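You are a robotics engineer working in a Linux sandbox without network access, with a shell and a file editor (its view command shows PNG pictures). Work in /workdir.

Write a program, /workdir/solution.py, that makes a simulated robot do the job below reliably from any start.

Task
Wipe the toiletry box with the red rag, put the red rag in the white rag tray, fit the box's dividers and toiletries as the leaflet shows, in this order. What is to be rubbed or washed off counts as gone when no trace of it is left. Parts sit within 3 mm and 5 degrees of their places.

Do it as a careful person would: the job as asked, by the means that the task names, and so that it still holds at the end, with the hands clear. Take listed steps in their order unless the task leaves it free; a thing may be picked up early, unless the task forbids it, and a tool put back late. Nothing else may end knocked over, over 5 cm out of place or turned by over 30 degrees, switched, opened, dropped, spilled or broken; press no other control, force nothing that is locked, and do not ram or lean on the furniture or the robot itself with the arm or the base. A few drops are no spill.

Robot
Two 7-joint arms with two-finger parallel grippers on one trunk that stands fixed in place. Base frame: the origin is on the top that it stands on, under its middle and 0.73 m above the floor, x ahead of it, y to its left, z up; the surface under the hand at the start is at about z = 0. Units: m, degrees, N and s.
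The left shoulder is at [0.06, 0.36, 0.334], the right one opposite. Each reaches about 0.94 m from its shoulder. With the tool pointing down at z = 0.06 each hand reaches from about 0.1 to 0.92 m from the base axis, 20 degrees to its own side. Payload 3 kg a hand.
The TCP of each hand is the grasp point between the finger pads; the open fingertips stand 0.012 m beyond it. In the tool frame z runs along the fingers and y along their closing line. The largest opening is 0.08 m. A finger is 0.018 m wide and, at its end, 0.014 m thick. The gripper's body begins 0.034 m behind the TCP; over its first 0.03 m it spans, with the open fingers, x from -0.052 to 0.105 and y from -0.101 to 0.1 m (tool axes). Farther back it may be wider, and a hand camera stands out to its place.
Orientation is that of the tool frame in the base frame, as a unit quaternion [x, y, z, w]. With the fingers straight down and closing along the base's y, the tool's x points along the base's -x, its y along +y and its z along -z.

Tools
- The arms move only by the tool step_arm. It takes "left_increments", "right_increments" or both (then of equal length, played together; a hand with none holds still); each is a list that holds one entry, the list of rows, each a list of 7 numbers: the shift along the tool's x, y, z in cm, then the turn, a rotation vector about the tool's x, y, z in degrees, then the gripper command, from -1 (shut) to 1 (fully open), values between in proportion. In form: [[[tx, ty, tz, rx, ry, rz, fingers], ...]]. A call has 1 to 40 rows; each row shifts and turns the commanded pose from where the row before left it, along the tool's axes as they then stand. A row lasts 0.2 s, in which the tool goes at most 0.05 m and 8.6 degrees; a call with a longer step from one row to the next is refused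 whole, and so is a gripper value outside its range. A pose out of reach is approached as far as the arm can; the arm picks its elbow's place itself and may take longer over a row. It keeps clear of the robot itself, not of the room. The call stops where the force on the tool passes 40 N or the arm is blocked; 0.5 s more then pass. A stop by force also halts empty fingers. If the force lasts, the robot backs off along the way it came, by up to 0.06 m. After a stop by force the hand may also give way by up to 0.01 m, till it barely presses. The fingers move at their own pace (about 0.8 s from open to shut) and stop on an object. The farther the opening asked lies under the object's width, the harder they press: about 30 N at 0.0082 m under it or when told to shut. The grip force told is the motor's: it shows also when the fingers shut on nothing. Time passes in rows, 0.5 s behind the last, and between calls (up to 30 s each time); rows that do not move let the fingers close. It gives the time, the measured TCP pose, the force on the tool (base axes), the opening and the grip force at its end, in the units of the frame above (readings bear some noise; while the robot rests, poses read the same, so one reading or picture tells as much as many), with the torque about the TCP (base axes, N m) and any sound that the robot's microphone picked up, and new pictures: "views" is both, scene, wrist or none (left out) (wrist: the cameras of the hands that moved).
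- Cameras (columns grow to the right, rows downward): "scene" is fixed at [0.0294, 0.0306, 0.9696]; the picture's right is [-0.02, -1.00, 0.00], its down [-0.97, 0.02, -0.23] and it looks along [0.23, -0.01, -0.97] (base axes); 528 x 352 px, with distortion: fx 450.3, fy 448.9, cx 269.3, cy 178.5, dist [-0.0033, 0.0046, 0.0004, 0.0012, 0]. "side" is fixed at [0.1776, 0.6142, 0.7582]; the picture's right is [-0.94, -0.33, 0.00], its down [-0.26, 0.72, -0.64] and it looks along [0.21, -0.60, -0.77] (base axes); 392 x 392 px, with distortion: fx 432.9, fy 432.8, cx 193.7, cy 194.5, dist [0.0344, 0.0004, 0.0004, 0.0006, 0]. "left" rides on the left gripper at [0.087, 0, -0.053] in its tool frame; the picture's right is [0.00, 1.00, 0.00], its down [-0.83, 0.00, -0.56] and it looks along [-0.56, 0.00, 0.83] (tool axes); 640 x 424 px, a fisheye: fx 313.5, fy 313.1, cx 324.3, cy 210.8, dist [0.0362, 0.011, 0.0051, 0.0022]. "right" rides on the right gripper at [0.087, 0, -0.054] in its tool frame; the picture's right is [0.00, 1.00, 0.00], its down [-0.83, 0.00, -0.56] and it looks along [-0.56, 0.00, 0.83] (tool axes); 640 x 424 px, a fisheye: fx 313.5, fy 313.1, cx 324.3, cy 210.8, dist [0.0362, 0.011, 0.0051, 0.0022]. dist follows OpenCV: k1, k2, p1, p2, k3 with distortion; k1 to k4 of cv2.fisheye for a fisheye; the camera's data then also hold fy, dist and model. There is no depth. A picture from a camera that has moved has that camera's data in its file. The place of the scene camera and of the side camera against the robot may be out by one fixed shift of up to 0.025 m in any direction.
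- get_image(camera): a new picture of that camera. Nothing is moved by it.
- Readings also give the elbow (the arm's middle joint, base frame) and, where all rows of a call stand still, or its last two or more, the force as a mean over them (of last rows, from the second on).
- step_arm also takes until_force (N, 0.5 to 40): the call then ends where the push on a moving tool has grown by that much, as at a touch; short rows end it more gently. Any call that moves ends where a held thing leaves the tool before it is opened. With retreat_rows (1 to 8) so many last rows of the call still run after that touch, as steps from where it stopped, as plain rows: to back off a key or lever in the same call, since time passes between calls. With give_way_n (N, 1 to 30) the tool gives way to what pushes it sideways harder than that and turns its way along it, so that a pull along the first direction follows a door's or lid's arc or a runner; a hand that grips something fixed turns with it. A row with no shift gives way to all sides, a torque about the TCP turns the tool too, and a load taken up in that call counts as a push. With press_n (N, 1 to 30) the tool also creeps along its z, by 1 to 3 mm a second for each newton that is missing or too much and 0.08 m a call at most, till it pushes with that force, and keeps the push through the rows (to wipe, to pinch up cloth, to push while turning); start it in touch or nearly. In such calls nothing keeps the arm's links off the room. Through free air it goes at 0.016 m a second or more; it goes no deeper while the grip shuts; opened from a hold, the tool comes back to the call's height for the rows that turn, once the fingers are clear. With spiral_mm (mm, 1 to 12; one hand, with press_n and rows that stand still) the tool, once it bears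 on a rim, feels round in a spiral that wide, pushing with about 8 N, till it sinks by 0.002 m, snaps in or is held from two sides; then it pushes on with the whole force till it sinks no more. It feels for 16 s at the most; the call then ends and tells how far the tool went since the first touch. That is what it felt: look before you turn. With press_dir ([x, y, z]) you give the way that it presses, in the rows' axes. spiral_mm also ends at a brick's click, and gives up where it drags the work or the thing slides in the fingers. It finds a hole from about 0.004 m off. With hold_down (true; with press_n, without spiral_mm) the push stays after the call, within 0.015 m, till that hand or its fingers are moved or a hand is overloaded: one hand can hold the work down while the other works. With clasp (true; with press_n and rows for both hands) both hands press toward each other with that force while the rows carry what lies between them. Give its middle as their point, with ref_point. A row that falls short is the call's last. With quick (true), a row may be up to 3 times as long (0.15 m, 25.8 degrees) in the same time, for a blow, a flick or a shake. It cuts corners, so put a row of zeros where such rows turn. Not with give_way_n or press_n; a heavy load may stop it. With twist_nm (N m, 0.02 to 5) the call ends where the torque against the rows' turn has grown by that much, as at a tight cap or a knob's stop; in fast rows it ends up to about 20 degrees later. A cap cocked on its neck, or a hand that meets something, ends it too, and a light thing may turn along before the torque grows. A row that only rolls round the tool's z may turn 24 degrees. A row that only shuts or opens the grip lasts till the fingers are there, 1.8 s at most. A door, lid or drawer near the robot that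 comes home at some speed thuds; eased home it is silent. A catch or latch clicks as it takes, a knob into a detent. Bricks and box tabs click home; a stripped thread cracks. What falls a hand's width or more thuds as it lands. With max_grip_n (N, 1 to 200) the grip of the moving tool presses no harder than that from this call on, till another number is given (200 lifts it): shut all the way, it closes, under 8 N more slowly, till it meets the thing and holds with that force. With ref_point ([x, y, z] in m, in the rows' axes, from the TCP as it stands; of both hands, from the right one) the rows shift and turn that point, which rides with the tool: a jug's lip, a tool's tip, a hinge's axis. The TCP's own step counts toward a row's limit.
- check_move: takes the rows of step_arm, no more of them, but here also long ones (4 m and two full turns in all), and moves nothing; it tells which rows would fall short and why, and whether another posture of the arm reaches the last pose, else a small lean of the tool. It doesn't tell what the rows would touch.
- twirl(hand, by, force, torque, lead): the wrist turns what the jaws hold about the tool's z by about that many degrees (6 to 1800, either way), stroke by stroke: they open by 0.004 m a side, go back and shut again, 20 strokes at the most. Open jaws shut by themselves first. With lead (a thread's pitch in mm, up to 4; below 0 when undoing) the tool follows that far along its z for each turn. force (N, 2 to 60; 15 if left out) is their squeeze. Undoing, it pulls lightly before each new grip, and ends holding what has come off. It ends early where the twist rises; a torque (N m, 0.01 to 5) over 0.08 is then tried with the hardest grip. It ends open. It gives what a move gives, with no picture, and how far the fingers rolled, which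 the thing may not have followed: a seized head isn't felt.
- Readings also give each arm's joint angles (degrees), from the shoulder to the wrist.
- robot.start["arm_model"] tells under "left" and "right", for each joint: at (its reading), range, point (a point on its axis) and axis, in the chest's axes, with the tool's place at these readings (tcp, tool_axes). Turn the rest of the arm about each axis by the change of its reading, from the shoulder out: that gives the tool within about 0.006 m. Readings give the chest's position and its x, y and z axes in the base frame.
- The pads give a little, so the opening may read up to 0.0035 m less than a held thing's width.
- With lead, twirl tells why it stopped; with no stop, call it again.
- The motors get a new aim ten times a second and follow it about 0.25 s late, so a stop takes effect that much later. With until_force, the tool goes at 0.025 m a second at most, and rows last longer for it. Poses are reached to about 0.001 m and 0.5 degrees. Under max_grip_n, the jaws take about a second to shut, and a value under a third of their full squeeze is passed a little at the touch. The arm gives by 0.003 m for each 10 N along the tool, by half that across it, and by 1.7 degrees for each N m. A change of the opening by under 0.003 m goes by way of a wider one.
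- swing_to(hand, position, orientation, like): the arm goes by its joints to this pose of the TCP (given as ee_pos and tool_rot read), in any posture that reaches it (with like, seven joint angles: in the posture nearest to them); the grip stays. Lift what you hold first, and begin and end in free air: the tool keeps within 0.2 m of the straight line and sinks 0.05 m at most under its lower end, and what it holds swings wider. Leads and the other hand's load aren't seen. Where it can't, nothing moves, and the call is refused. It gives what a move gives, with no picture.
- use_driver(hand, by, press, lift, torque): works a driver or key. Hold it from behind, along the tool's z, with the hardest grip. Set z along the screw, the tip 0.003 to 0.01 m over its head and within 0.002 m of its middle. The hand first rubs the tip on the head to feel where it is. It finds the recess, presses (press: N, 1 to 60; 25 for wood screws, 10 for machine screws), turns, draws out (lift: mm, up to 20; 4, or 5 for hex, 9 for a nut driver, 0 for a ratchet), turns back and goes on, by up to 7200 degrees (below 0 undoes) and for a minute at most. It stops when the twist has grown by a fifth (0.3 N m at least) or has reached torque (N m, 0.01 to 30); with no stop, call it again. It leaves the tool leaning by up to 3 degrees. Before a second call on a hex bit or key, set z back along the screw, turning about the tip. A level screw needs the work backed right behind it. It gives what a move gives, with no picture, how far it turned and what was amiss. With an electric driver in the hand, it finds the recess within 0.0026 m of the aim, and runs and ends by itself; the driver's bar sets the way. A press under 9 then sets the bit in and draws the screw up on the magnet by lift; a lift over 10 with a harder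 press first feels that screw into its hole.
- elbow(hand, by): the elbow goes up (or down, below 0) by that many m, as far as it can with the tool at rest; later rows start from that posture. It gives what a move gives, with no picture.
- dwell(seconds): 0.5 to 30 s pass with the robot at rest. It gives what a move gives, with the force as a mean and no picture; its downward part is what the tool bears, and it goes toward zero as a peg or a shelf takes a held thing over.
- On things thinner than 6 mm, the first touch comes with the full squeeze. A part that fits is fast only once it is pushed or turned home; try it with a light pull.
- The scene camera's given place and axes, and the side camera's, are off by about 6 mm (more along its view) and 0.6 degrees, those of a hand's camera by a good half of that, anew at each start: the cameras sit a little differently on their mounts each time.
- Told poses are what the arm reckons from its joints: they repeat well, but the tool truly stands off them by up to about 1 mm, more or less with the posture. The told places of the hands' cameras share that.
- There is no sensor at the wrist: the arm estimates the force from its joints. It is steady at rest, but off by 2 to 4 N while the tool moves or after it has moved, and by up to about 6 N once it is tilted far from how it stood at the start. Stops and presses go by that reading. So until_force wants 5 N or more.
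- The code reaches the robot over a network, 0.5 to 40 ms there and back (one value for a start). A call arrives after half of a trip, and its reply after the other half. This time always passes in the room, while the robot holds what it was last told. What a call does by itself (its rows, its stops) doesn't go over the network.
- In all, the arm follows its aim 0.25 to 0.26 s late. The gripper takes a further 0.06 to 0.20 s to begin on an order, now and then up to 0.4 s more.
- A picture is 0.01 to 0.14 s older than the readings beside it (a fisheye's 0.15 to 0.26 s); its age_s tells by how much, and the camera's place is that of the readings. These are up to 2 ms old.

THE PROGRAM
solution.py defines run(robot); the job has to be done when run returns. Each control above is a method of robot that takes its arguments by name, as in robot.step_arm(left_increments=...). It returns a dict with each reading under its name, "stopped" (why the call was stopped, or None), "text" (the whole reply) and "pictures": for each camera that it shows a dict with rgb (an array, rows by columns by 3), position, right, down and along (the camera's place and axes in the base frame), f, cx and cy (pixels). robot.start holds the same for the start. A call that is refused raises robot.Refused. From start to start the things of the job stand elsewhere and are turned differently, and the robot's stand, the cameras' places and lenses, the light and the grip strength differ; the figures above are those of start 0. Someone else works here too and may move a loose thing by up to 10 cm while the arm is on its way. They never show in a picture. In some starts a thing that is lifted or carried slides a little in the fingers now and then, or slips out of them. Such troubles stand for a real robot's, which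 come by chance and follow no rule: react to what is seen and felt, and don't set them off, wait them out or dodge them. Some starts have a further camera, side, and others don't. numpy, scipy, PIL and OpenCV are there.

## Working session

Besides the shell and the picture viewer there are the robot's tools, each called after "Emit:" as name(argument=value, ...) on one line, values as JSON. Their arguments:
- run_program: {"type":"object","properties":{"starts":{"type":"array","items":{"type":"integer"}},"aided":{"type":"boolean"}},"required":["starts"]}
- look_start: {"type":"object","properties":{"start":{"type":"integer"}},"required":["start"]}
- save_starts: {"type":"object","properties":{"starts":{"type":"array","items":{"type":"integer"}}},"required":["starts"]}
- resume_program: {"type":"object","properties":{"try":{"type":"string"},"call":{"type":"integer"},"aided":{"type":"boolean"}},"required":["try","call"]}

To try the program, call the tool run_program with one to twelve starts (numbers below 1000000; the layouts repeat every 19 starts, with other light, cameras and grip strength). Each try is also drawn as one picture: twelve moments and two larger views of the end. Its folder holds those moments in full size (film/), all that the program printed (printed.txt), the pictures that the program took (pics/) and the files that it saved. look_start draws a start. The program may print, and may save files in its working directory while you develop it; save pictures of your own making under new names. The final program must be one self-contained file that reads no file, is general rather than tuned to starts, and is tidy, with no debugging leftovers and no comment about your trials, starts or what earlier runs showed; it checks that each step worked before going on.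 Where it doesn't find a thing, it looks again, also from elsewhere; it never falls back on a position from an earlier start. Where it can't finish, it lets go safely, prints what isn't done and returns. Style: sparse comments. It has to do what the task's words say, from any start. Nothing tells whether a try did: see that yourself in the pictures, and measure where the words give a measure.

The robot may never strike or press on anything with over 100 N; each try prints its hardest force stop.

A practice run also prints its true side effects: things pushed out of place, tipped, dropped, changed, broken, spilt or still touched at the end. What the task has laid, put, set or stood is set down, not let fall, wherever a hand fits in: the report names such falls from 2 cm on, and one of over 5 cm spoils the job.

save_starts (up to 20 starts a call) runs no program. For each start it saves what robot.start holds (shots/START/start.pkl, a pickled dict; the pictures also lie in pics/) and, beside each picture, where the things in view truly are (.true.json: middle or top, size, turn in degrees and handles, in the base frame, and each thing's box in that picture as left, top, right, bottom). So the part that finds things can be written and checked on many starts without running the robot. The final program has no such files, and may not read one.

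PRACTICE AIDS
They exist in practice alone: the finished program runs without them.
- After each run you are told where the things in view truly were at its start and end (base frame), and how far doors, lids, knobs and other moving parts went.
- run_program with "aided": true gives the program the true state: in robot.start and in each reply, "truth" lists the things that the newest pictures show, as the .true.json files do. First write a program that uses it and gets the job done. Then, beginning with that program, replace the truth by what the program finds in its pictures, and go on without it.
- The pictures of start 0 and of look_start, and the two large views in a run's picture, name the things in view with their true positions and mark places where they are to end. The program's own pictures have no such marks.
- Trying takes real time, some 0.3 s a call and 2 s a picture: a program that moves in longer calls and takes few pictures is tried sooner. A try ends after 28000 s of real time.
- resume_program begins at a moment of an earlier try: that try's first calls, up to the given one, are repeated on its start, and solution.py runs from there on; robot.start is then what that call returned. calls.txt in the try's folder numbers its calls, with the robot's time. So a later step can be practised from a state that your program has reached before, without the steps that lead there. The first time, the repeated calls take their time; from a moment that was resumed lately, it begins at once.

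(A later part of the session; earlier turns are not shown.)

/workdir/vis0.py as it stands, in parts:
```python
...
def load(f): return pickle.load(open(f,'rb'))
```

View /workdir/v/m.png

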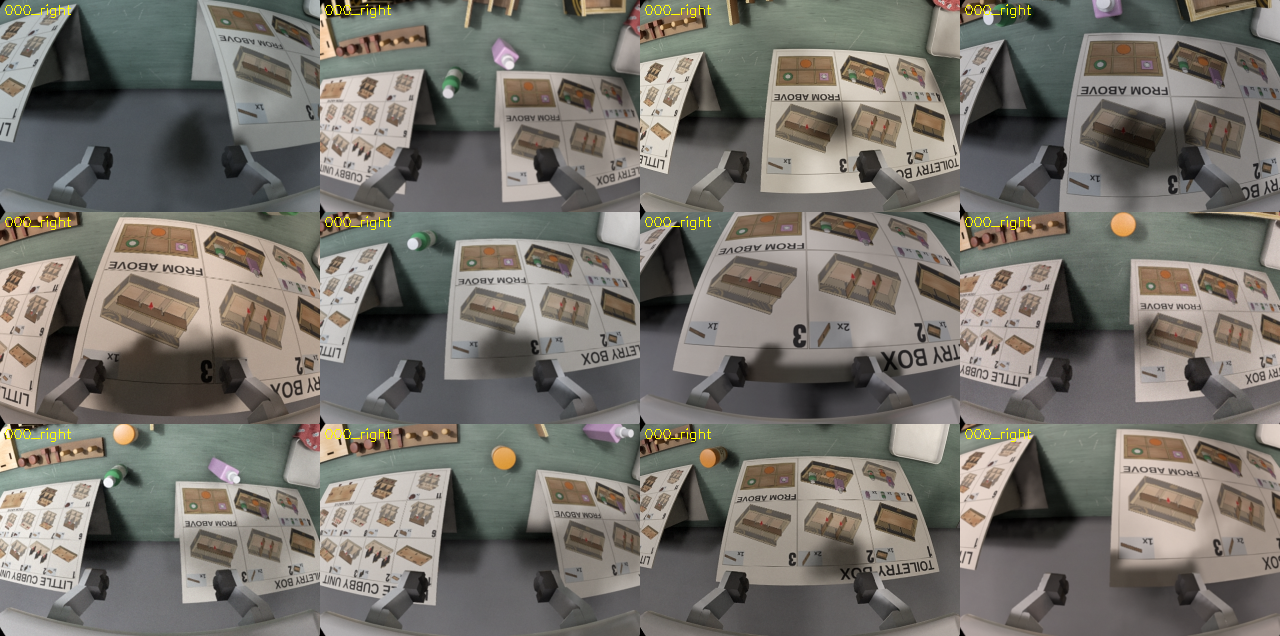

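```bash
mkdir -p /workdir/src && cd /workdir && cat > src/a_head.py <<'EOF'
"""Wipe the toiletry box, put the rag in its tray, then fit the dividers and the toiletries.

Lengths are in metres and angles in degrees. A hand pose is (x, y, z, yaw, pitch, roll):
at zero angles the fingers point down and the hand camera is on the robot's side.
"""
import cv2
import numpy as np
from scipy import ndimage
from scipy.optimize import least_squares
from scipy.spatial.transform import Rotation

X, Y, Z = np.eye(3)
CAMERA = np.array([0.087, 0.0, -0.053])
CAMERA_PITCH = 34.0


class Failure(Exception):
    pass


def wrap(angle, period=360.0):
    return (angle + period / 2) % period - period / 2


def unit(v):
    return v / np.maximum(np.linalg.norm(v, axis=-1, keepdims=True), 1e-12)


def turn(yaw):
    c, s = np.cos(np.radians(yaw)), np.sin(np.radians(yaw))
    return np.array([[c, -s, 0], [s, c, 0], [0, 0, 1]])


def axes(pose):
    return Rotation.from_euler('ZYX', np.asarray(pose)[..., 3:], degrees=True).as_matrix() * [-1, 1, -1]


def pose_at(point, yaw, pitch=0.0, roll=0.0):
    return np.array([*point, yaw, pitch, roll], float)


def shifted(pose, by):
    return np.concatenate([pose[..., :3] + by, pose[..., 3:]], -1)


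def between(way, step, angle):
    """Poses along the waypoints, the first one left out."""
    poses = []
    for a, b in zip(way, way[1:]):
        n = max(1, np.linalg.norm(b[:3] - a[:3]) / step, np.linalg.norm(b[3:] - a[3:]) / angle)
        poses += list(np.linspace(a, b, int(np.ceil(n)) + 1)[1:])
    return np.array(poses)

EOF
cat > src/b_arm.py <<'EOF'

class Arm:
    def __init__(self, robot, side):
        self.robot, self.side, self.state = robot, side, robot.start
        self.model = {k: np.array(v, float) for k, v in robot.start['arm_model'][side].items()}
        self.chest = np.array(robot.start['chest position'])
        self.shoulder = self.model['point'][0] + self.chest
        self.sign = 1 if side == 'left' else -1
        self.opening = 0.08
        self.mount = np.zeros(6)
        self.angles = np.zeros(3)
        self.resync()

    def read(self, name):
        return np.array(self.state[f'{self.side}_{name}'], float)

    @property
    def position(self):
        return self.read('ee_pos')

    @property
    def rotation(self):
        return Rotation.from_quat(self.read('tool_rot')).as_matrix()

    @property
    def width(self):
        return float(self.read('gripper_width'))

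    @property
    def pose(self):
        return np.concatenate([self.position, self.angles])

    def resync(self):
        angles = Rotation.from_matrix(self.rotation * [-1, 1, -1]).as_euler('ZYX', degrees=True)
        self.angles = self.angles + wrap(angles - self.angles)

    def azimuth(self, points):
        d = np.asarray(points)[..., :2] - self.shoulder[:2]
        return np.degrees(np.arctan2(d[..., 1], d[..., 0]))

    def unwound(self, poses):
        """The same poses with the yaw counted within the wrist's range."""
        poses = np.array(poses, float)
        middle = self.azimuth(poses) - 45 * self.sign
        poses[..., 3] = middle + wrap(poses[..., 3] - middle)
        return poses

    def joints(self, poses):
        """Joint angles with the elbow up, and their least distance from a limit."""
        poses, m = np.atleast_2d(poses), self.model
        goal, want = poses[:, :3] - self.chest, axes(poses)
        azimuth = self.azimuth(poses[:, :3] - 0.2 * want[:, :, 2])
        q = np.tile([0.0, 0, 0, 135, 0, 55, 0], (len(poses), 1))
        q[:, 0], q[:, 6] = -self.sign * azimuth, self.sign * (poses[:, 3] - azimuth)
        free = [0, 1, 3, 4, 5, 6]
        for _ in range(18):
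            rot, shift, lines = np.tile(np.eye(3), (len(q), 1, 1)), np.zeros((len(q), 3)), []
            for axis, point, angle in zip(unit(m['axis']), m['point'], (q - m['at']).T):
                lines.append((rot @ axis, rot @ point + shift))
                rot = rot @ Rotation.from_rotvec(np.radians(angle)[:, None] * axis).as_matrix()
                shift = lines[-1][1] - rot @ point
            tcp = rot @ m['tcp'] + shift
            twist = Rotation.from_matrix(want @ (rot @ m['tool_axes'].T).transpose(0, 2, 1)).as_rotvec()
            error = np.hstack([goal - tcp, 0.3 * twist])
            jac = np.stack([np.hstack([np.cross(a, tcp - p), 0.3 * a]) for a, p in lines], -1)[:, :, free]
            normal = jac.transpose(0, 2, 1) @ jac + 2e-4 * np.eye(6)
            change = np.degrees(np.linalg.solve(normal, jac.transpose(0, 2, 1) @ error[..., None])[..., 0])
            q[:, free] += change / np.maximum(1, abs(change).max(1, keepdims=True) / 25)
        low, high = m['range'].T + [[10, 0, 0, 20, 50, 38, 10], [-10, 0, 0, 0, -50, 0, -10]]
        margin = np.minimum(q - low, high - q).min(1)
        return q, np.where(np.linalg.norm(error, axis=1) < 0.003, margin, -90)

    def rows(self, poses):
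        p, rot, rows = self.position, self.rotation, []
        for pose, new in zip(poses, axes(poses)):
            twist = Rotation.from_matrix(rot.T @ new).as_rotvec(degrees=True)
            rows.append([*(100 * rot.T @ (pose[:3] - p)), *twist, self.opening / 0.04 - 1])
            p, rot = pose[:3], new
        return np.array(rows).tolist()

    def play(self, rows, **options):
        for i in range(0, len(rows), 40):
            self.state = self.robot.step_arm(**{f'{self.side}_increments': [rows[i:i + 40]]}, **options)
            if self.state['stopped']:
                break
        return self.state['stopped']

    def rest(self, count, **options):
        return self.play([[0, 0, 0, 0, 0, 0, self.opening / 0.04 - 1]] * count, **options)

    def move(self, *way, step=0.04, rest=0, **options):
        """Goes through the poses and returns why it stopped early, if it did."""
        poses = between([self.pose, *way], step, 7.0)
        stopped = self.play(self.rows(np.vstack([poses] + [poses[-1:]] * rest)), **options)
        self.angles = poses[-1, 3:].copy()
        if np.degrees(Rotation.from_matrix(self.rotation.T @ axes(poses[-1])).magnitude()) > 1.4:
            self.resync()
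            self.angles = self.unwound(self.pose)[3:] if stopped else self.angles
        return stopped

EOF
cat > exp_collect.py <<'EOF'
import pickle
def look(arm, name, log):
    r=arm.robot.get_image(camera=arm.side)
    log.append(dict(name=name,side=arm.side,pic=r['pictures'][arm.side],truth=r.get('truth'),pose=arm.pose,pos=arm.position,rot=arm.rotation,width=arm.width,joints=arm.read('joint angles')))
    return r
def campose(c,yaw,pitch=34):
    p=pose_at([0,0,0],yaw,pitch); p[:3]=np.array(c)-axes(p)@CAMERA; return p
def aim(arm,target,dist,yaws,pitches):
    c=[]
    for y in yaws:
        for t in pitches:
            a=axes(pose_at([0,0,0],y,t))@[-0.56,0,0.83]
            c.append(arm.unwound(campose(np.array(target)-a*dist,y,t)))
    c=np.array(c); q,m=arm.joints(c)
    k=np.argmax(np.minimum(m,10)-np.arange(len(c))*.01)
    return c[k],q[k],m[k]
def go(arm,p,tag=''):
    h=max(arm.position[2],p[2],0.2)
    a=arm.pose;a[2]=h;b=p.copy();b[2]=h
    s=arm.move(a,b,p,rest=1)
    q,m=arm.joints(p)
    print(tag,arm.side,'t',arm.state['clock'],np.round(p,3),'err',np.round((arm.position-p[:3])*1e3,1),'J',arm.read('joint angles'),'nom',np.round(q[0]),np.round(m),s or '')
def reset(arm):
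    q,m=arm.joints(arm.pose); t=arm.state['clock']
    try: arm.state=arm.robot.swing_to(hand=arm.side,position=list(arm.position),orientation=list(arm.read('tool_rot')),like=[float(x) for x in q[0]])
    except arm.robot.Refused as e: print('refused',e)
    print('reset',arm.state['clock']-t,arm.read('joint angles'))
def run(robot):
    np.set_printoptions(suppress=True,linewidth=200)
    L,R=Arm(robot,'left'),Arm(robot,'right'); log=[]; T={}
    def upd(r):
        for t in r['truth']:
            T.setdefault(t['name'],t)
    upd(robot.start)
    for a in (L,R): a.move(shifted(a.pose,Z*(0.38-a.position[2])))
    go(L,campose([0.36,0.36,0.45],0)); go(R,campose([0.36,-0.22,0.45],0))
    upd(look(L,'s0',log)); upd(look(R,'s1',log))
    park={'left':pose_at([0.40,0.50,0.36],0,20),'right':pose_at([0.40,-0.50,0.36],0,20)}
    go(L,park['left'])
    go(R,campose([0.30,0.02,0.42],0)); upd(look(R,'s2',log))
    pos=lambda n:np.array(T[n].get('middle',T[n].get('top')))
    print(T['toiletry box'])
    B=pos('toiletry box'); psi=T['toiletry box']['turn']
    for k,y in enumerate((90,-90)):
        az=R.azimuth(B); p,q,m=aim(R,[B[0],B[1],0.05],0.22,[az+y,az+y*.8,az+y*.6],[34,24,14]); go(R,p,'box'); upd(look(R,'box%d'%k,log))
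    D=pos('long divider'); p,q,m=aim(R,[D[0],D[1]+.04,0.05],0.22,[0,30,-30],[30]); go(R,p,'div'); look(R,'div',log)
    for n in('balm pot','lotion bottle','toner bottle'):
        c=pos(n); az=R.azimuth(c); p,q,m=aim(R,[c[0],c[1],0.1],0.2,[az,az+30,az-30],[34,45]); go(R,p,n); look(R,n,log)
    go(R,park['right']); reset(R)
    for k,y in enumerate((90,-90)):
        az=L.azimuth(B); p,q,m=aim(L,[B[0],B[1],0.05],0.22,[az+y,az+y*.8,az+y*.6],[34,24,14]); go(L,p,'box'); look(L,'lbox%d'%k,log)
    c=pos('red rag'); go(L,campose([c[0]+.04,c[1],0.3],0)); look(L,'rag',log)
    pickle.dump(log,open('log.pkl','wb'))
EOF
python3 -c "
import json;print(json.load(open('shots/0/pics/000_scene.true.json')))" | cut -c1-900
cat src/a_head.py src/b_arm.py > t_sol.py; python3 - <<'EOF'
import pickle,time
from t_sol import *
class Rb: start=pickle.load(open('shots/0/start.pkl','rb'))
np.set_printoptions(suppress=True,linewidth=200,precision=1)
for side in('left','right'):
    a=Arm(Rb,side); print(a.pose,a.joints(a.pose),a.read('joint angles'))
t=time.time()
P=np.array([pose_at([0.06+r,-.36,0.06],0,p) for r in(.14,.2,.25,.3,.4,.6) for p in(0,20,35)])
q,m=a.joints(P); print(np.c_[P[:,0]*100,P[:,4],q,m],time.time()-t)
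EOF
```

```text
{'time_s': 0.0, 'things': [{'name': 'red rag', 'centre': [0.255, 0.262, 0.016], 'corners': [[0.189, 0.319, 0.001], [0.201, 0.241, 0.002], [0.317, 0.179, 0.001], [0.32, 0.325, 0.018]], 'top_z': 0.033, 'own_corners': [[0.189, 0.319, 0.001], [0.195, 0.27, 0.001], [0.317, 0.179, 0.001], [0.317, 0.321, 0.003]], 'lies_open': 0.42, 'box': [126, 147, 195, 219]}, {'name': 'toiletry box', 'centre': [0.232, 0.005, 0.04], 'size': [0.23, 0.15, 0.08], 'yaw': 8.0, 'tilt': 0, 'foot_top_z': [0.0, 0.08], 'box': [230, 133, 320, 252]}, {'name': 'white rag tray', 'top': [0.39, 0.295, 0.004], 'size': [0.168, 0.128], 'yaw': -91.0}, {'name': 'short divider', 'centre': [0.285, -0.129, 0.03], 'size': [0.131, 0.006, 0.044], 'yaw': -7.0, 'tilt': 0, 'foot_top_z': [0.008, 0.052], 'box': [332, 134, 341, 198]}, {'name': 'short divider', 'centre': [0.281, -0.169, 0.03], 'size': [0.131, 0.006, 0.044], 'yaw': -7.0, 'tilt'
[0.5 0.2 0.3 0.  0.  0. ] (array([[ 19. ,  -6.7,   0. , 126.6,  -0. ,  60.1,  19. ]]), array([47.4])) [ 12.7  -6.8   6.1 126.7   0.8  60.   18.3]
[ 0.5 -0.3  0.3  0.  -0.1  0. ] (array([[ 14.1, -21.6,   0. , 145.1,  -0. ,  56.4,  14.2]]), array([28.9])) [  5.4 -21.8   8.4 145.    3.7  56.5  11.2]
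[[ 20.    0.   -0.   -9.5   0.  198.3   0.   -8.8  -0.  -24.3]
 [ 20.   20.   -0.  -12.3   0.  187.4  -0.   24.9  -0.  -13.4]
 [ 20.   35.   -0.   -3.    0.  177.2  -0.   40.8   0.   -3.2]
 [ 26.    0.   -0.   -4.8   0.  188.7   0.   -3.9  -0.  -14.7]
 [ 26.   20.   -0.   -4.4   0.  177.2  -0.   27.2  -0.   -3.2]
 [ 26.   35.   -0.    3.3   0.  167.   -0.   44.7   0.    7. ]
 [ 31.    0.   -0.   -0.7   0.  180.5  -0.    0.1   0.   -6.5]
 [ 31.   20.   -0.    1.2   0.  168.6  -0.   30.2  -0.    5.4]
 [ 31.   35.   -0.    8.4   0.  158.2  -0.   48.4   0.   15.8]
 [ 36.    0.   -0.    3.6   0.  172.3  -0.    4.1   0.   -0.9]
 [ 36.   20.   -0.    6.5   0.  159.9  -0.   33.6  -0.   14.1]
 [ 36.   35.   -0.   13.4   0.  149.2  -0.   52.3   0.   24.8]
 [ 46.    0.   -0.   12.6   0.  155.1  -0.   12.4   0.    7.4]
 [ 46.   20.   -0.   17.    0.  141.6  -0.   41.4  -0.   32.4]
 [ 46.   35.   -0.   24.    0.  129.9  -0.   61.   -0.   44.1]
 [ 66.    0.   -0.   33.3   0.  115.4  -0.   31.2  -0.   26.2]
 [ 66.   20.   -0.   41.4   0.   96.8  -0.   61.8  -0.   56.8]
 [ 66.   35.   -0.   51.9   0.   78.   -0.   85.   -0.   47.1]] 0.009705305099487305
```

```bash
cd /workdir && sed -i "s/T\[n\].get('middle',T\[n\].get('top'))/T[n].get('centre',T[n].get('top'))/; s/\['turn'\]/['yaw']/" exp_collect.py && cat src/a_head.py src/b_arm.py exp_collect.py > solution.py
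```

```text
(no output)
```

Emit:
run_program(starts=[1,2,3], aided=true)

```text
start 1: the program ran to its end; ended at 54 s after 29 calls; force stops 0; side effects: none; picture: runs/010_start1/film.png
truly, at the start (base frame, m): red rag middle [0.255, 0.312, 0.017], its own corners [[0.19, 0.368, 0.001], [0.195, 0.32, 0.001], [0.314, 0.228, 0.001], [0.308, 0.384, 0.016]], 43% lying open; toiletry box middle [0.203, 0.1, 0.04], turned 11.0 degrees; white rag tray top [0.385, 0.315, 0.004], turned -90.0 degrees; short divider middle [0.197, -0.045, 0.03], turned -9.0 degrees; short divider middle [0.191, -0.084, 0.03], turned -9.0 degrees; long divider middle [0.185, -0.124, 0.03], turned -9.0 degrees; toner bottle middle [0.357, -0.242, 0.069], turned -148.0 degrees; lotion bottle middle [0.43, -0.174, 0.055], turned -163.0 degrees; balm pot middle [0.061, -0.218, 0.034], turned 136.0 degrees; light switch rocker middle [0.685, 0.4, 0.463], turned to 7.0 degrees (shut -7.0, open 7.0); white rag tray middle [0.385, 0.315, 0.013], turned -90.0 degrees; toiletry leaflet middle [0.571, 0.152, 0.133], turned -90.0 degrees; ring peg middle [0.385, -0.32, 0.028], turned -90.0 degrees; ring peg middle [0.385, -0.36, 0.028], turned -90.0 degrees; ring peg middle [0.385, -0.4, 0.028], turned -90.0 degrees
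truly, at the end (base frame, m): red rag middle [0.255, 0.312, 0.017], its own corners [[0.19, 0.368, 0.001], [0.195, 0.32, 0.001], [0.314, 0.228, 0.001], [0.308, 0.384, 0.016]], 43% lying open; toiletry box middle [0.203, 0.1, 0.04], turned 11.0 degrees; white rag tray top [0.385, 0.315, 0.004], turned -90.0 degrees; short divider middle [0.197, -0.045, 0.03], turned -9.0 degrees; short divider middle [0.191, -0.084, 0.03], turned -9.0 degrees; long divider middle [0.185, -0.124, 0.03], turned -9.0 degrees; toner bottle middle [0.357, -0.242, 0.069], turned -148.0 degrees; lotion bottle middle [0.43, -0.174, 0.055], turned -163.0 degrees; balm pot middle [0.061, -0.218, 0.034], turned 136.0 degrees; white rag tray middle [0.385, 0.315, 0.013], turned -90.0 degrees; toiletry leaflet middle [0.571, 0.152, 0.133], turned -90.0 degrees; cubby leaflet middle [0.569, -0.53, 0.133], turned -90.0 degrees; drawer knob middle [0.385, -0.513, 0.028], turned 90.0 degrees; drawer knob middle [0.385, -0.56, 0.028], turned 90.0 degrees; wedge key middle [0.386, -0.472, 0.024], turned 0.0 degrees; wedge key middle [0.386, -0.436, 0.024], turned 0.0 degrees
truly, parts that move: light switch rocker turns from -7 (shut) to 7 (open) degrees: 7 at the start, 7 to 7 on the way, 7 at the end
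ght t 6.3 [ 0.402 -0.22   0.357  0.    34.     0.   ] err [ 0.2 -0.1  0.1] J [ 15.  -10.8   1.6 125.2   9.6  98.5  15. ] nom [ 17. -11.   0. 125.   9.  98.  15.] [49.] 
 left t 8.3 [ 0.4   0.5   0.36  0.   20.    0.  ] err [0.1 0.1 0.8] J [-13.8 -20.8  -4.7 133.7  -7.6  86.2 -16.2] nom [-19. -21.   0. 134.  -6.  86. -17.] [40.] 
 right t 10.8 [ 0.342  0.02   0.327  0.    34.     0.   ] err [ 0.6  0.3 -0.6] J [ 27.3   2.4  16.6 116.   22.3  87.8  37.9] nom [ 44.   2.   0. 116.  23.  88.  38.] [58.] 
{'name': 'toiletry box', 'centre': [0.203, 0.1, 0.04], 'size': [0.23, 0.15, 0.08], 'yaw': 11.0, 'tilt': 0, 'foot_top_z': [0.0, 0.08]}
box right t 16.6 [  0.162   0.113   0.178 162.715  34.      0.   ] err [ -0.1   0.6 125.6] J [ 47.9  -4.5  40.4 128.6 -32.4  68.3 -58.9] nom [ 87.   9.   0. 133. -41.  56. -47.] [41.] 
box right t 23.5 [  0.244   0.087   0.178 -17.285  34.      0.   ] err [ 0.4 -0.9  0. ] J [ 34.4   9.3  24.  133.7  37.3  53.5  49.1] nom [ 58.   9.   0. 133.  41.  56.  47.] [41.] 
div right t 25.7 [ 0.218 -0.084  0.18   0.    30.     0.   ] err [-0.  -0.1  0.3] J [ 30.  -13.4  20.  156.4  30.6  61.2  27.9] nom [ 49. -13.   0. 157.  26.  59.  31.] [17.] 
balm pot right t 29.4 [ 0.062 -0.156  0.198 89.517 45.     0.   ] err [-0.1  0.2 -0.8] J [ 58.4 -19.4  32.6 159.    7.4  82.9  -8.1] nom [ 90. -17.   0. 159.   0.  83.  -0.] [15.] 
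lotion bottle right t 32.8 [ 0.468 -0.155  0.208 26.701 34.     0.   ] err [ 0.6  0.7 -0.5] J [ 23.1  14.4   3.9 116.9  -0.8  82.9   0.5] nom [ 27.  14.   0. 117.   0.  83.  -0.] [57.] 
toner bottle right t 34.6 [ 0.396 -0.226  0.208 21.688 34.     0.   ] err [-0.4  1.1  0.1] J [ 20.2  -0.6   1.7 137.1   0.   77.1   0.2] nom [ 22.  -0.   0. 137.   0.  77.  -0.] [37.] 
 right t 37.7 [ 0.4  -0.5   0.36  0.   20.    0.  ] err [-0.8 -0.9 -0.6] J [  2.9 -22.1 -19.7 133.7 -12.   87.  -11.5] nom [-19. -21.   0. 134.  -6.  86. -17.] [40.] 
reset 1.3999999999999986 [-18.4 -20.6  -0.7 134.   -6.5  85.8 -17.4]
box left t 43.2 [ 0.245  0.108  0.178 10.863 34.     0.   ] err [ 0.   0.2 -3.2] J [  5.5 -13.6  36.3 156.3  37.2  64.9  25.2] nom [ 41. -12.   0. 157.  30.  61.  31.] [17.] 
box left t 48.6 [   0.174    0.069    0.178 -133.137   34.       0.   ] err [1.  0.2 0.4] J [ 30.6 -20.1  53.2 158.6 -13.5  55.3 -43.9] nom [ 81. -12.   0. 157. -30.  61. -31.] [17.] 
 left t 53.7 [ 0.337  0.312  0.207  0.    34.     0.   ] err [-0.1 -0.2 -0.4] J [-11.7 -14.1  19.2 151.7   7.8  75.9   1.1] nom [  7. -13.   0. 152.   4.  75.   5.] [22.]

start 2: the program ran to its end; ended at 55 s after 29 calls; force stops 0; side effects: none; picture: runs/010_start2/film.png
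truly, at the start (base frame, m): red rag middle [0.306, 0.261, 0.017], its own corners [[0.24, 0.317, 0.001], [0.245, 0.27, 0.001], [0.367, 0.178, 0.001], [0.36, 0.331, 0.01]], 42% lying open; toiletry box middle [0.248, 0.027, 0.04], turned -167.0 degrees; white rag tray top [0.438, 0.26, 0.004], turned -90.0 degrees; short divider middle [0.329, -0.151, 0.03], turned -10.0 degrees; short divider middle [0.322, -0.19, 0.03], turned -10.0 degrees; long divider middle [0.315, -0.23, 0.03], turned -10.0 degrees; toner bottle middle [0.471, -0.172, 0.069], turned 147.0 degrees; lotion bottle middle [0.539, -0.286, 0.055], turned -116.0 degrees; balm pot middle [0.33, -0.317, 0.034], turned -3.0 degrees; toiletry leaflet middle [0.629, 0.03, 0.133], turned -90.0 degrees; ring peg middle [0.435, -0.37, 0.028], turned -90.0 degrees; tall side middle [0.29, -0.38, 0.081], turned 0.0 degrees; divider holder middle [0.322, -0.19, 0.01], turned -10.0 degrees; ring peg middle [0.435, -0.41, 0.028], turned -90.0 degrees; white rag tray middle [0.438, 0.26, 0.013], turned -90.0 degrees; tall side middle [0.29, -0.42, 0.081], turned 0.0 degrees
truly, at the end (base frame, m): red rag middle [0.306, 0.261, 0.017], its own corners [[0.24, 0.317, 0.001], [0.245, 0.27, 0.001], [0.367, 0.178, 0.001], [0.36, 0.331, 0.01]], 42% lying open; toiletry box middle [0.248, 0.027, 0.04], turned -167.0 degrees; white rag tray top [0.438, 0.26, 0.004], turned -90.0 degrees; short divider middle [0.329, -0.151, 0.03], turned -10.0 degrees; short divider middle [0.322, -0.19, 0.03], turned -10.0 degrees; long divider middle [0.315, -0.23, 0.03], turned -10.0 degrees; toner bottle middle [0.471, -0.172, 0.069], turned 147.0 degrees; lotion bottle middle [0.539, -0.286, 0.055], turned -116.0 degrees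; balm pot middle [0.33, -0.317, 0.034], turned -3.0 degrees; white rag tray middle [0.438, 0.26, 0.013], turned -90.0 degrees; upper divider middle [0.29, -0.46, 0.068], turned 0.0 degrees; tall side middle [0.29, -0.42, 0.081], turned 0.0 degrees; tall side middle [0.29, -0.38, 0.081], turned 0.0 degrees; low wall middle [0.29, -0.5, 0.049], turned 0.0 degrees; low wall middle [0.29, -0.54, 0.049], turned 0.0 degrees; ring peg middle [0.435, -0.45, 0.028], turned -90.0 degrees
. -11.   0. 125.   9.  98.  15.] [49.] 
 left t 8.8 [ 0.4   0.5   0.36  0.   20.    0.  ] err [0.1 0.  0.1] J [ -2.5 -21.5 -14.6 133.8 -10.7  86.6 -12.7] nom [-19. -21.   0. 134.  -6.  86. -17.] [40.] 
 right t 11.4 [ 0.342  0.02   0.327  0.    34.     0.   ] err [-0.7 -0.3  0.7] J [ 21.    2.4  23.  116.   22.1  88.1  37.9] nom [ 44.   2.   0. 116.  23.  88.  38.] [58.] 
{'name': 'toiletry box', 'centre': [0.248, 0.027, 0.04], 'size': [0.23, 0.15, 0.08], 'yaw': -167.0, 'tilt': 0, 'foot_top_z': [0.0, 0.08]}
box right t 17.8 [  0.21    0.046   0.178 154.096  34.      0.   ] err [ 0.7  1.2 -0.3] J [ 38.7   2.8  41.5 141.8 -43.4  56.  -42.2] nom [ 80.   2.   0. 142. -41.  54. -44.] [32.] 
box right t 24.2 [  0.286   0.008   0.178 -25.904  34.      0.   ] err [ 0.3 -0.8 -0.2] J [ 23.5   1.9  24.5 142.5  40.8  54.2  44.1] nom [ 48.   2.   0. 142.  41.  54.  44.] [32.] 
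div right t 26.6 [ 0.348 -0.19   0.18   0.    30.     0.   ] err [-0.3  0.   0.9] J [ 12.1  -5.8  12.6 148.   14.3  66.2  15.3] nom [ 25.  -6.   0. 148.  13.  66.  16.] [26.] 
balm pot right t 28.6 [ 0.372 -0.31   0.208  9.07  34.     0.   ] err [-0.  -0.2  0.1] J [  4.5  -7.9   4.5 145.8   0.7  75.7  -0.6] nom [  9.  -8.   0. 145.  -0.  76.  -0.] [29.] 
lotion bottle right t 31.7 [ 0.581 -0.28   0.208  8.794 34.     0.   ] err [-23.9  -1.5   0.1] J [  4.9  21.8   4.5 105.9  -1.2  87.    1.2] nom [  9.  25.   0. 100.  -0.  88.  -0.] [74.] stopped in row 9 (right hand): the arm was blocked (hand on something outside); the commanded pose is now the measured one
toner bottle right t 33.7 [ 0.51  -0.154  0.208 24.592 34.     0.   ] err [-0.3 -0.1 -0.3] J [ 13.9  20.4  11.6 108.5  -3.2  85.7   3.1] nom [ 25.  20.   0. 109.  -0.  86.  -0.] [65.] 
 right t 37.5 [ 0.4  -0.5   0.36  0.   20.    0.  ] err [ 1.3 -1.2 -1.7] J [ -7.9 -20.8 -10.  133.8  -9.2  85.9 -14.7] nom [-19. -21.   0. 134.  -6.  86. -17.] [40.] 
reset 1.1000000000000014 [-17.3 -20.4  -1.6 133.9  -6.9  85.5 -17.2]
box left t 42.9 [ 0.285  0.048  0.178 29.455 34.     0.   ] err [-2.   0.5 -1. ] J [ 17.1  -5.5  25.9 150.4  43.3  55.6  40.3] nom [ 43.  -5.   0. 151.  41.  54.  42.] [23.] 
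box left t 49.3 [   0.211    0.006    0.178 -150.545   34.       0.   ] err [-0.3 -0.3 -0.1] J [ 35.8  -6.9  42.8 151.1 -36.6  51.2 -44.8] nom [ 78.  -5.   0. 151. -41.  54. -42.] [23.] 
 left t 54.9 [ 0.388  0.261  0.207  0.    34.     0.   ] err [ 0.6  1.  -0.3] J [  2.5  -3.6  10.2 141.1   8.   76.2   8.1] nom [ 13.  -4.   0. 141.   7.  76.   9.] [33.]

start 3: the program ran to its end; ended at 55 s after 29 calls; force stops 0; side effects: none; picture: runs/010_start3/film.png
truly, at the start (base frame, m): red rag middle [0.305, 0.262, 0.016], its own corners [[0.239, 0.319, 0.001], [0.245, 0.27, 0.001], [0.367, 0.179, 0.001], [0.367, 0.322, 0.003]], 42% lying open; toiletry box middle [0.268, 0.056, 0.04], turned -92.0 degrees; white rag tray top [0.441, 0.318, 0.004], turned -87.0 degrees; short divider middle [0.356, -0.178, 0.03], turned 1.0 degrees; short divider middle [0.356, -0.218, 0.03], turned 1.0 degrees; long divider middle [0.357, -0.258, 0.03], turned 1.0 degrees; toner bottle middle [0.374, -0.097, 0.069], turned 11.0 degrees; lotion bottle middle [0.214, -0.315, 0.055], turned -128.0 degrees; balm pot middle [0.251, -0.111, 0.034], turned 14.0 degrees; toiletry leaflet middle [0.629, 0.03, 0.133], turned -90.0 degrees; white rag tray middle [0.441, 0.318, 0.013], turned -87.0 degrees; divider holder middle [0.356, -0.218, 0.01], turned 1.0 degrees; ring peg middle [0.435, -0.37, 0.028], turned -90.0 degrees; ring peg middle [0.435, -0.41, 0.028], turned -90.0 degrees; tall side middle [0.29, -0.38, 0.081], turned 0.0 degrees
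truly, at the end (base frame, m): red rag middle [0.305, 0.262, 0.016], its own corners [[0.239, 0.319, 0.001], [0.245, 0.27, 0.001], [0.367, 0.179, 0.001], [0.367, 0.322, 0.003]], 42% lying open; toiletry box middle [0.268, 0.056, 0.04], turned -92.0 degrees; white rag tray top [0.441, 0.318, 0.004], turned -87.0 degrees; short divider middle [0.356, -0.178, 0.03], turned 1.0 degrees; short divider middle [0.356, -0.218, 0.03], turned 1.0 degrees; long divider middle [0.357, -0.258, 0.03], turned 1.0 degrees; toner bottle middle [0.374, -0.097, 0.069], turned 11.0 degrees; lotion bottle middle [0.214, -0.315, 0.055], turned -128.0 degrees; balm pot middle [0.251, -0.111, 0.034], turned 14.0 degrees; white rag tray middle [0.441, 0.318, 0.013], turned -87.0 degrees; upper divider middle [0.29, -0.46, 0.068], turned 0.0 degrees; tall side middle [0.29, -0.42, 0.081], turned 0.0 degrees; tall side middle [0.29, -0.38, 0.081], turned 0.0 degrees; low wall middle [0.29, -0.5, 0.049], turned 0.0 degrees; low wall middle [0.29, -0.54, 0.049], turned 0.0 degrees; ring peg middle [0.435, -0.45, 0.028], turned -90.0 degrees
ght t 6.3 [ 0.402 -0.22   0.357  0.    34.     0.   ] err [-0.4 -0.2 -0.6] J [ 17.5 -10.7  -0.7 125.2   9.3  98.6  15.3] nom [ 17. -11.   0. 125.   9.  98.  15.] [49.] 
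 left t 8.3 [ 0.4   0.5   0.36  0.   20.    0.  ] err [ 0.  -0.1 -0.1] J [ -6.5 -21.2 -11.1 133.9  -9.6  86.3 -14.1] nom [-19. -21.   0. 134.  -6.  86. -17.] [40.] 
 right t 10.9 [ 0.342  0.02   0.327  0.    34.     0.   ] err [1.  0.7 0.2] J [ 29.5   2.3  14.5 115.9  22.1  87.8  38.2] nom [ 44.   2.   0. 116.  23.  88.  38.] [58.] 
{'name': 'toiletry box', 'centre': [0.268, 0.056, 0.04], 'size': [0.23, 0.15, 0.08], 'yaw': -92.0, 'tilt': 0, 'foot_top_z': [0.0, 0.08]}
box right t 17.1 [  0.23    0.075   0.178 153.429  34.      0.   ] err [-0.6  0.3 -0.5] J [ 45.3   8.   33.5 135.6 -45.5  57.9 -42.4] nom [ 78.   6.   0. 136. -41.  55. -46.] [38.] 
box right t 23.4 [  0.306   0.037   0.178 -26.571  34.      0.   ] err [ 0.8 -0.2 -0.7] J [ 33.    6.9  15.4 136.1  39.3  54.5  46.7] nom [ 49.   6.   0. 136.  41.  55.  46.] [38.] 
div right t 26.0 [ 0.39  -0.218  0.18   0.    30.     0.   ] err [-0.5 -0.4  1.3] J [ 17.5  -1.4   1.4 142.7  10.   67.6  12.7] nom [ 19.  -1.   0. 143.  10.  68.  13.] [31.] 
balm pot right t 28.8 [ 0.277 -0.077  0.208 52.506 34.     0.   ] err [-0.2  0.   0.1] J [ 34.   -1.3  18.5 138.    0.3  77.3  -0.3] nom [ 53.  -1.   0. 138.   0.  77.  -0.] [36.] 
lotion bottle right t 31.1 [ 0.274 -0.298  0.198 16.313 45.     0.   ] err [ 0.4 -0.1 -0.6] J [ 15.4 -13.1   0.9 155.7   0.2  82.5  -0.2] nom [ 16. -13.   0. 156.   0.  83.  -0.] [18.] 
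toner bottle right t 33.7 [ 0.407 -0.07   0.208 39.951 34.     0.   ] err [-0.4  0.2  0.6] J [ 27.4  13.6  13.2 118.4  -2.5  82.3   2.4] nom [ 40.  13.   0. 118.   0.  82.   0.] [56.] 
 right t 37.6 [ 0.4  -0.5   0.36  0.   20.    0.  ] err [-0.2  0.  -0.7] J [  1.4 -21.9 -18.2 133.8 -11.6  86.7 -11.9] nom [-19. -21.   0. 134.  -6.  86. -17.] [40.] 
reset 1.3999999999999986 [-17.9 -20.7  -0.9 134.1  -6.6  85.7 -17.3]
box left t 43.1 [ 0.303  0.08   0.178 34.402 34.     0.   ] err [ 1.6  0.3 -0.5] J [ 11.3  -7.5  25.9 152.3  43.8  56.2  39.2] nom [ 37.  -7.   0. 153.  41.  54.  41.] [21.] 
box left t 49.5 [   0.233    0.032    0.178 -145.598   34.       0.   ] err [-0.1 -0.9 -0.5] J [ 31.8  -9.6  42.7 153.6 -34.4  50.2 -45.6] nom [ 74.  -7.   0. 153. -41.  54. -41.] [21.] 
 left t 54.9 [ 0.387  0.262  0.207  0.    34.     0.   ] err [1.1 0.4 0.3] J [  0.5  -3.7  12.2 141.    7.9  76.4   8.3] nom [ 13.  -4.   0. 141.   7.  76.   9.] [33.]
```

```bash
cd /workdir && cat > showlog.py <<'EOF'
import sys,pickle,cv2,numpy as np
log=pickle.load(open(sys.argv[1]+'/log.pkl','rb')); sc=float(sys.argv[2]) if len(sys.argv)>2 else .66
if len(sys.argv)>3: log=[log[int(i)] for i in sys.argv[3:]]
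cols=max(1,int(1.99/sc+.01)); ims=[]
for e in log:
    im=cv2.resize(e['pic']['rgb'][:,:,::-1],None,fx=sc,fy=sc,interpolation=cv2.INTER_AREA if sc<1 else cv2.INTER_CUBIC); cv2.putText(im,str(e['name']),(4,14),0,.5,(0,255,255),1); ims.append(im)
while len(ims)%cols: ims.append(ims[0]*0)
cv2.imwrite('v/m.png',np.vstack([np.hstack(ims[i:i+cols]) for i in range(0,len(ims),cols)]))
EOF
python3 showlog.py runs/010_start3; cat runs/010_start1/calls.txt | head -20; ls -la --time-style=full-iso runs/010_start*/log.pkl
```

```text
1 1.0 s step_arm
2 1.9 s step_arm
3 4.0 s step_arm
4 6.3 s step_arm
5 6.3 s get_image
6 6.4 s get_image
7 8.3 s step_arm
8 10.8 s step_arm
9 10.8 s get_image
10 16.6 s step_arm
11 16.6 s get_image
12 23.5 s step_arm
13 23.6 s get_image
14 25.7 s step_arm
15 25.7 s get_image
16 29.4 s step_arm
17 29.5 s get_image
18 32.8 s step_arm
19 32.8 s get_image
20 34.6 s step_arm
-rw-r--r-- 1 agent agent 9809530 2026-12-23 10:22:47.137073373 +0000 runs/010_start1/log.pkl
-rw-r--r-- 1 agent agent 9808479 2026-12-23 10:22:44.129073246 +0000 runs/010_start2/log.pkl
-rw-r--r-- 1 agent agent 9808215 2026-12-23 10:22:45.833073318 +0000 runs/010_start3/log.pkl
```

View /workdir/v/m.png

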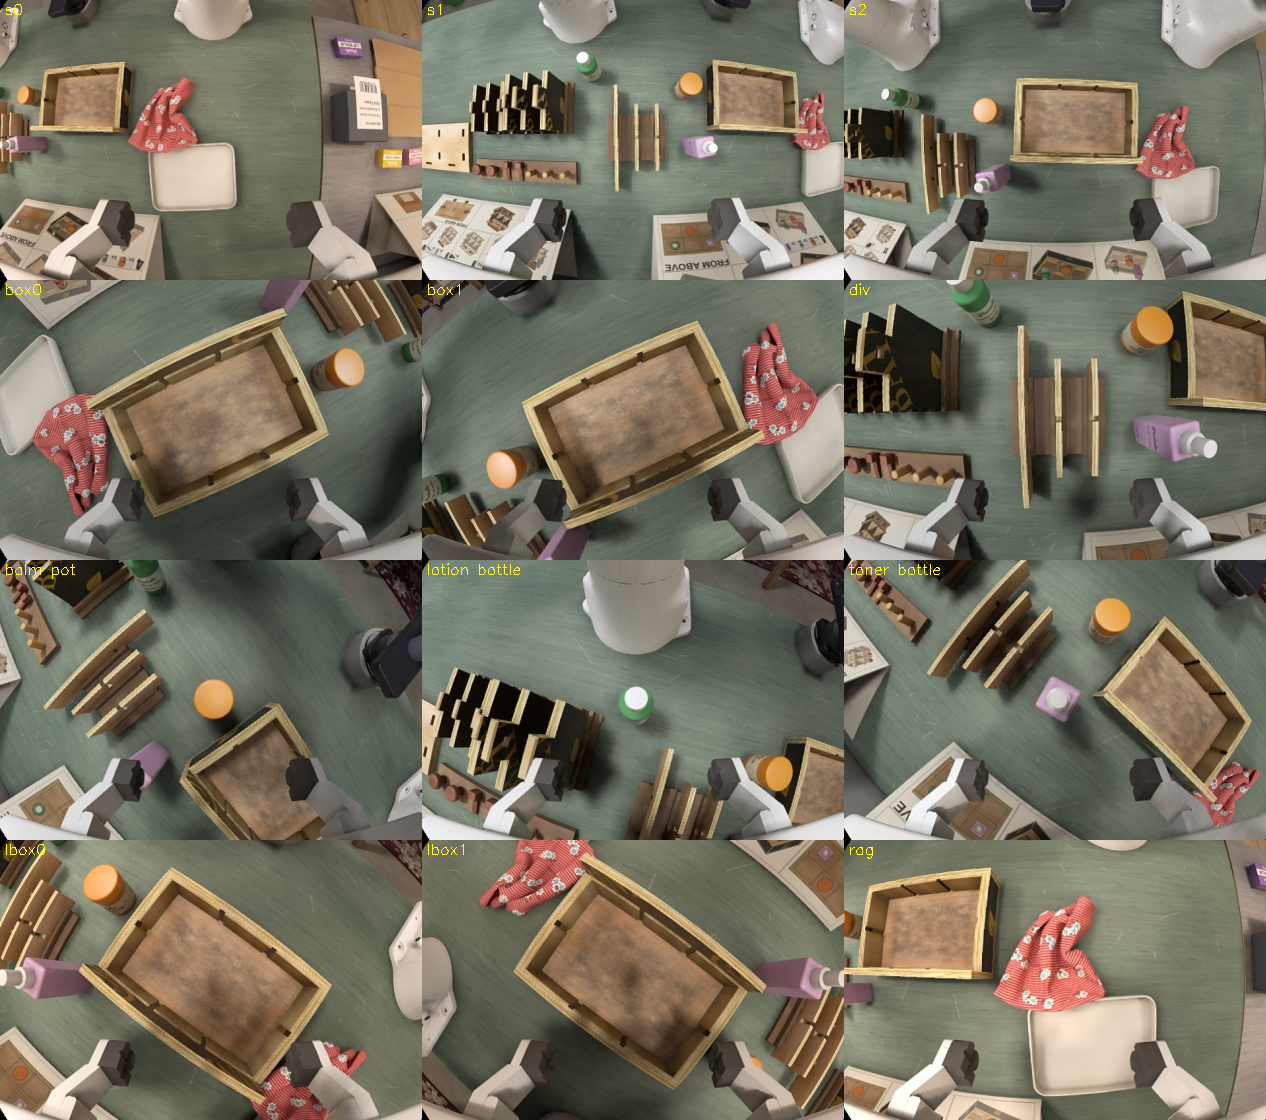

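```bash
cd /workdir && python3 - <<'EOF'
import cv2,numpy as np
a=cv2.imread('runs/009_start0/t0.png'); b=cv2.imread('runs/002_start0/e_leaf2.png'); c=cv2.imread('runs/002_start0/e_leaf3.png')
o=[cv2.resize(cv2.rotate(x,cv2.ROTATE_180),None,fx=1.0,fy=1.0,interpolation=cv2.INTER_CUBIC) for x in (b,c)]
z=cv2.resize(cv2.rotate(a[120:300,330:640],cv2.ROTATE_180),None,fx=4.13,fy=4.13,interpolation=cv2.INTER_CUBIC)[:,:1280]
cv2.imwrite('v/m.png',np.vstack([np.hstack(o),z]))
EOF
```

```text
(no output)
```

View /workdir/v/m.png

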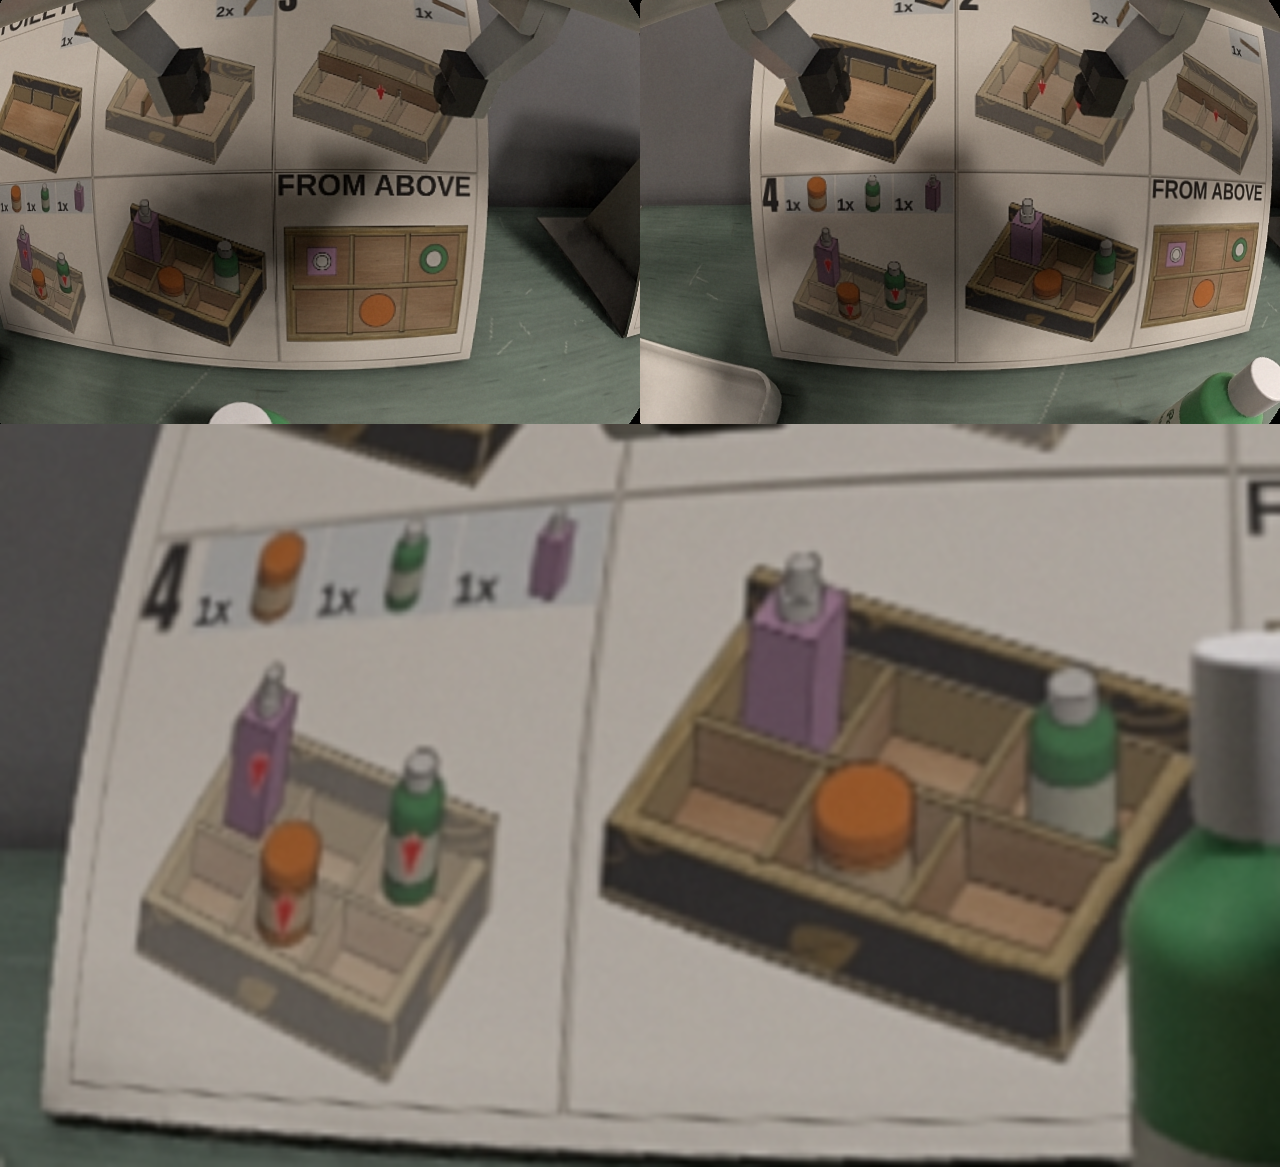

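```bash
cd /workdir
cat > src/c_space.py <<'EOF'

def shell(low, high, pitch):
    """Points on the faces of a block."""
    lines = [np.linspace(a, b, int(np.ceil((b - a) / pitch)) + 1) for a, b in zip(low, high)]
    grid = np.stack(np.meshgrid(*lines), -1).reshape(-1, 3)
    return grid[(np.isclose(grid, low) | np.isclose(grid, high)).any(1)]


def tube(radius, low, high, pitch):
    around = np.linspace(0, 2 * np.pi, int(2 * np.pi * radius / pitch) + 1, endpoint=False)
    a, z = np.meshgrid(around, np.linspace(low, high, int((high - low) / pitch) + 2))
    return np.stack([radius * np.cos(a), radius * np.sin(a), z], -1).reshape(-1, 3)


HAND_BODY = np.vstack([
    shell([-0.022, -0.104, -0.06], [0.022, 0.104, -0.035], 0.015),
    shell([-0.031, -0.104, -0.11], [0.031, 0.104, -0.06], 0.025),
    shell([-0.053, -0.019, -0.083], [-0.029, 0.019, -0.046], 0.015),
    shell([0.075, -0.018, -0.09], [0.113, 0.018, -0.049], 0.015),
    shell([0.03, -0.015, -0.097], [0.075, 0.015, -0.066], 0.016),
    shell([-0.03, -0.095, -0.155], [0.03, 0.095, -0.13], 0.04),
    tube(0.05, -0.16, -0.11, 0.03),
    tube(0.065, -0.3, -0.19, 0.045),
])


def finger_points(opening):
    w = opening / 2
    finger = np.vstack([shell([-0.009, w, -0.008], [0.009, w + 0.014, 0.012], 0.007),
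                        shell([-0.01, w + 0.004, -0.022], [0.01, w + 0.021, -0.009], 0.01),
                        shell([-0.011, w + 0.004, -0.035], [0.011, w + 0.026, -0.023], 0.012)])
    return np.vstack([finger, finger * [1, -1, 1]])


def carried(poses, points):
    poses = np.atleast_2d(poses)
    return poses[:, None, :3] + points @ axes(poses).transpose(0, 2, 1)


def prism(centre, yaw, half_x, half_y, top, radius=0.0):
    return centre[0], centre[1], yaw, half_x, half_y, top, radius


def distance(points, prisms):
    """Signed distance from each point to the nearest of some upright prisms."""
    best = np.full(points.shape[:-1], 1.0)
    for x, y, yaw, half_x, half_y, top, radius in prisms:
        local = abs((points[..., :2] - [x, y]) @ turn(yaw)[:2, :2])
        a, b, up = local[..., 0] - half_x, local[..., 1] - half_y, points[..., 2] - top
        side = np.hypot(np.maximum(a, 0), np.maximum(b, 0)) + np.minimum(np.maximum(a, b), 0) - radius
        gap = np.hypot(np.maximum(side, 0), np.maximum(up, 0)) + np.minimum(np.maximum(side, up), 0)
        best = np.minimum(best, gap)
    return best


# The wall behind the table, the camera post and the feet of the arms.
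FIXTURES = [prism([1.175, 0], 0, 0.5, 2, 2), prism([0, 0], 0, 0.02, 0, 2, 0.055),
            prism([0.03, 0.36], 0, 0.04, 0, 0.42, 0.085), prism([0.03, -0.36], 0, 0.04, 0, 0.42, 0.085)]

EOF
python3 - <<'EOF'
s=open('exp_collect.py').read()
s=s.replace("""    c=np.array(c); q,m=arm.joints(c)
    k=np.argmax(np.minimum(m,10)-np.arange(len(c))*.01)""","""    c=np.array(c); q,m=arm.joints(c)
    d=distance(carried(c,HAND_BODY),FIXTURES+[prism([0.68,0],0,0.12,2,.27)]).min(1)
    k=np.argmax(np.minimum(m,10)-np.arange(len(c))*.01+np.minimum(d,.07)*1000)""")
s=s.replace("[az,az+30,az-30],[34,45]","[az,az+30,az-30,az+70],[34,45,20,0]")
s=s.replace("[az+y,az+y*.8,az+y*.6]","[az+y*.8,az+y*.6,az+y*.4]")
s=s.replace("    print(tag,","    if s or np.linalg.norm(arm.position-p[:3])>.005: print(tag,").replace("    print(T['toiletry box'])\n","").replace("    print('reset'","    0 and print('reset'")
open('exp_collect.py','w').write(s)
EOF
cat src/a_head.py src/b_arm.py src/c_space.py exp_collect.py > solution.py && python3 -c "import solution as s; print(len(s.HAND_BODY),len(s.finger_points(.05)))"
```

```text
501 192
```

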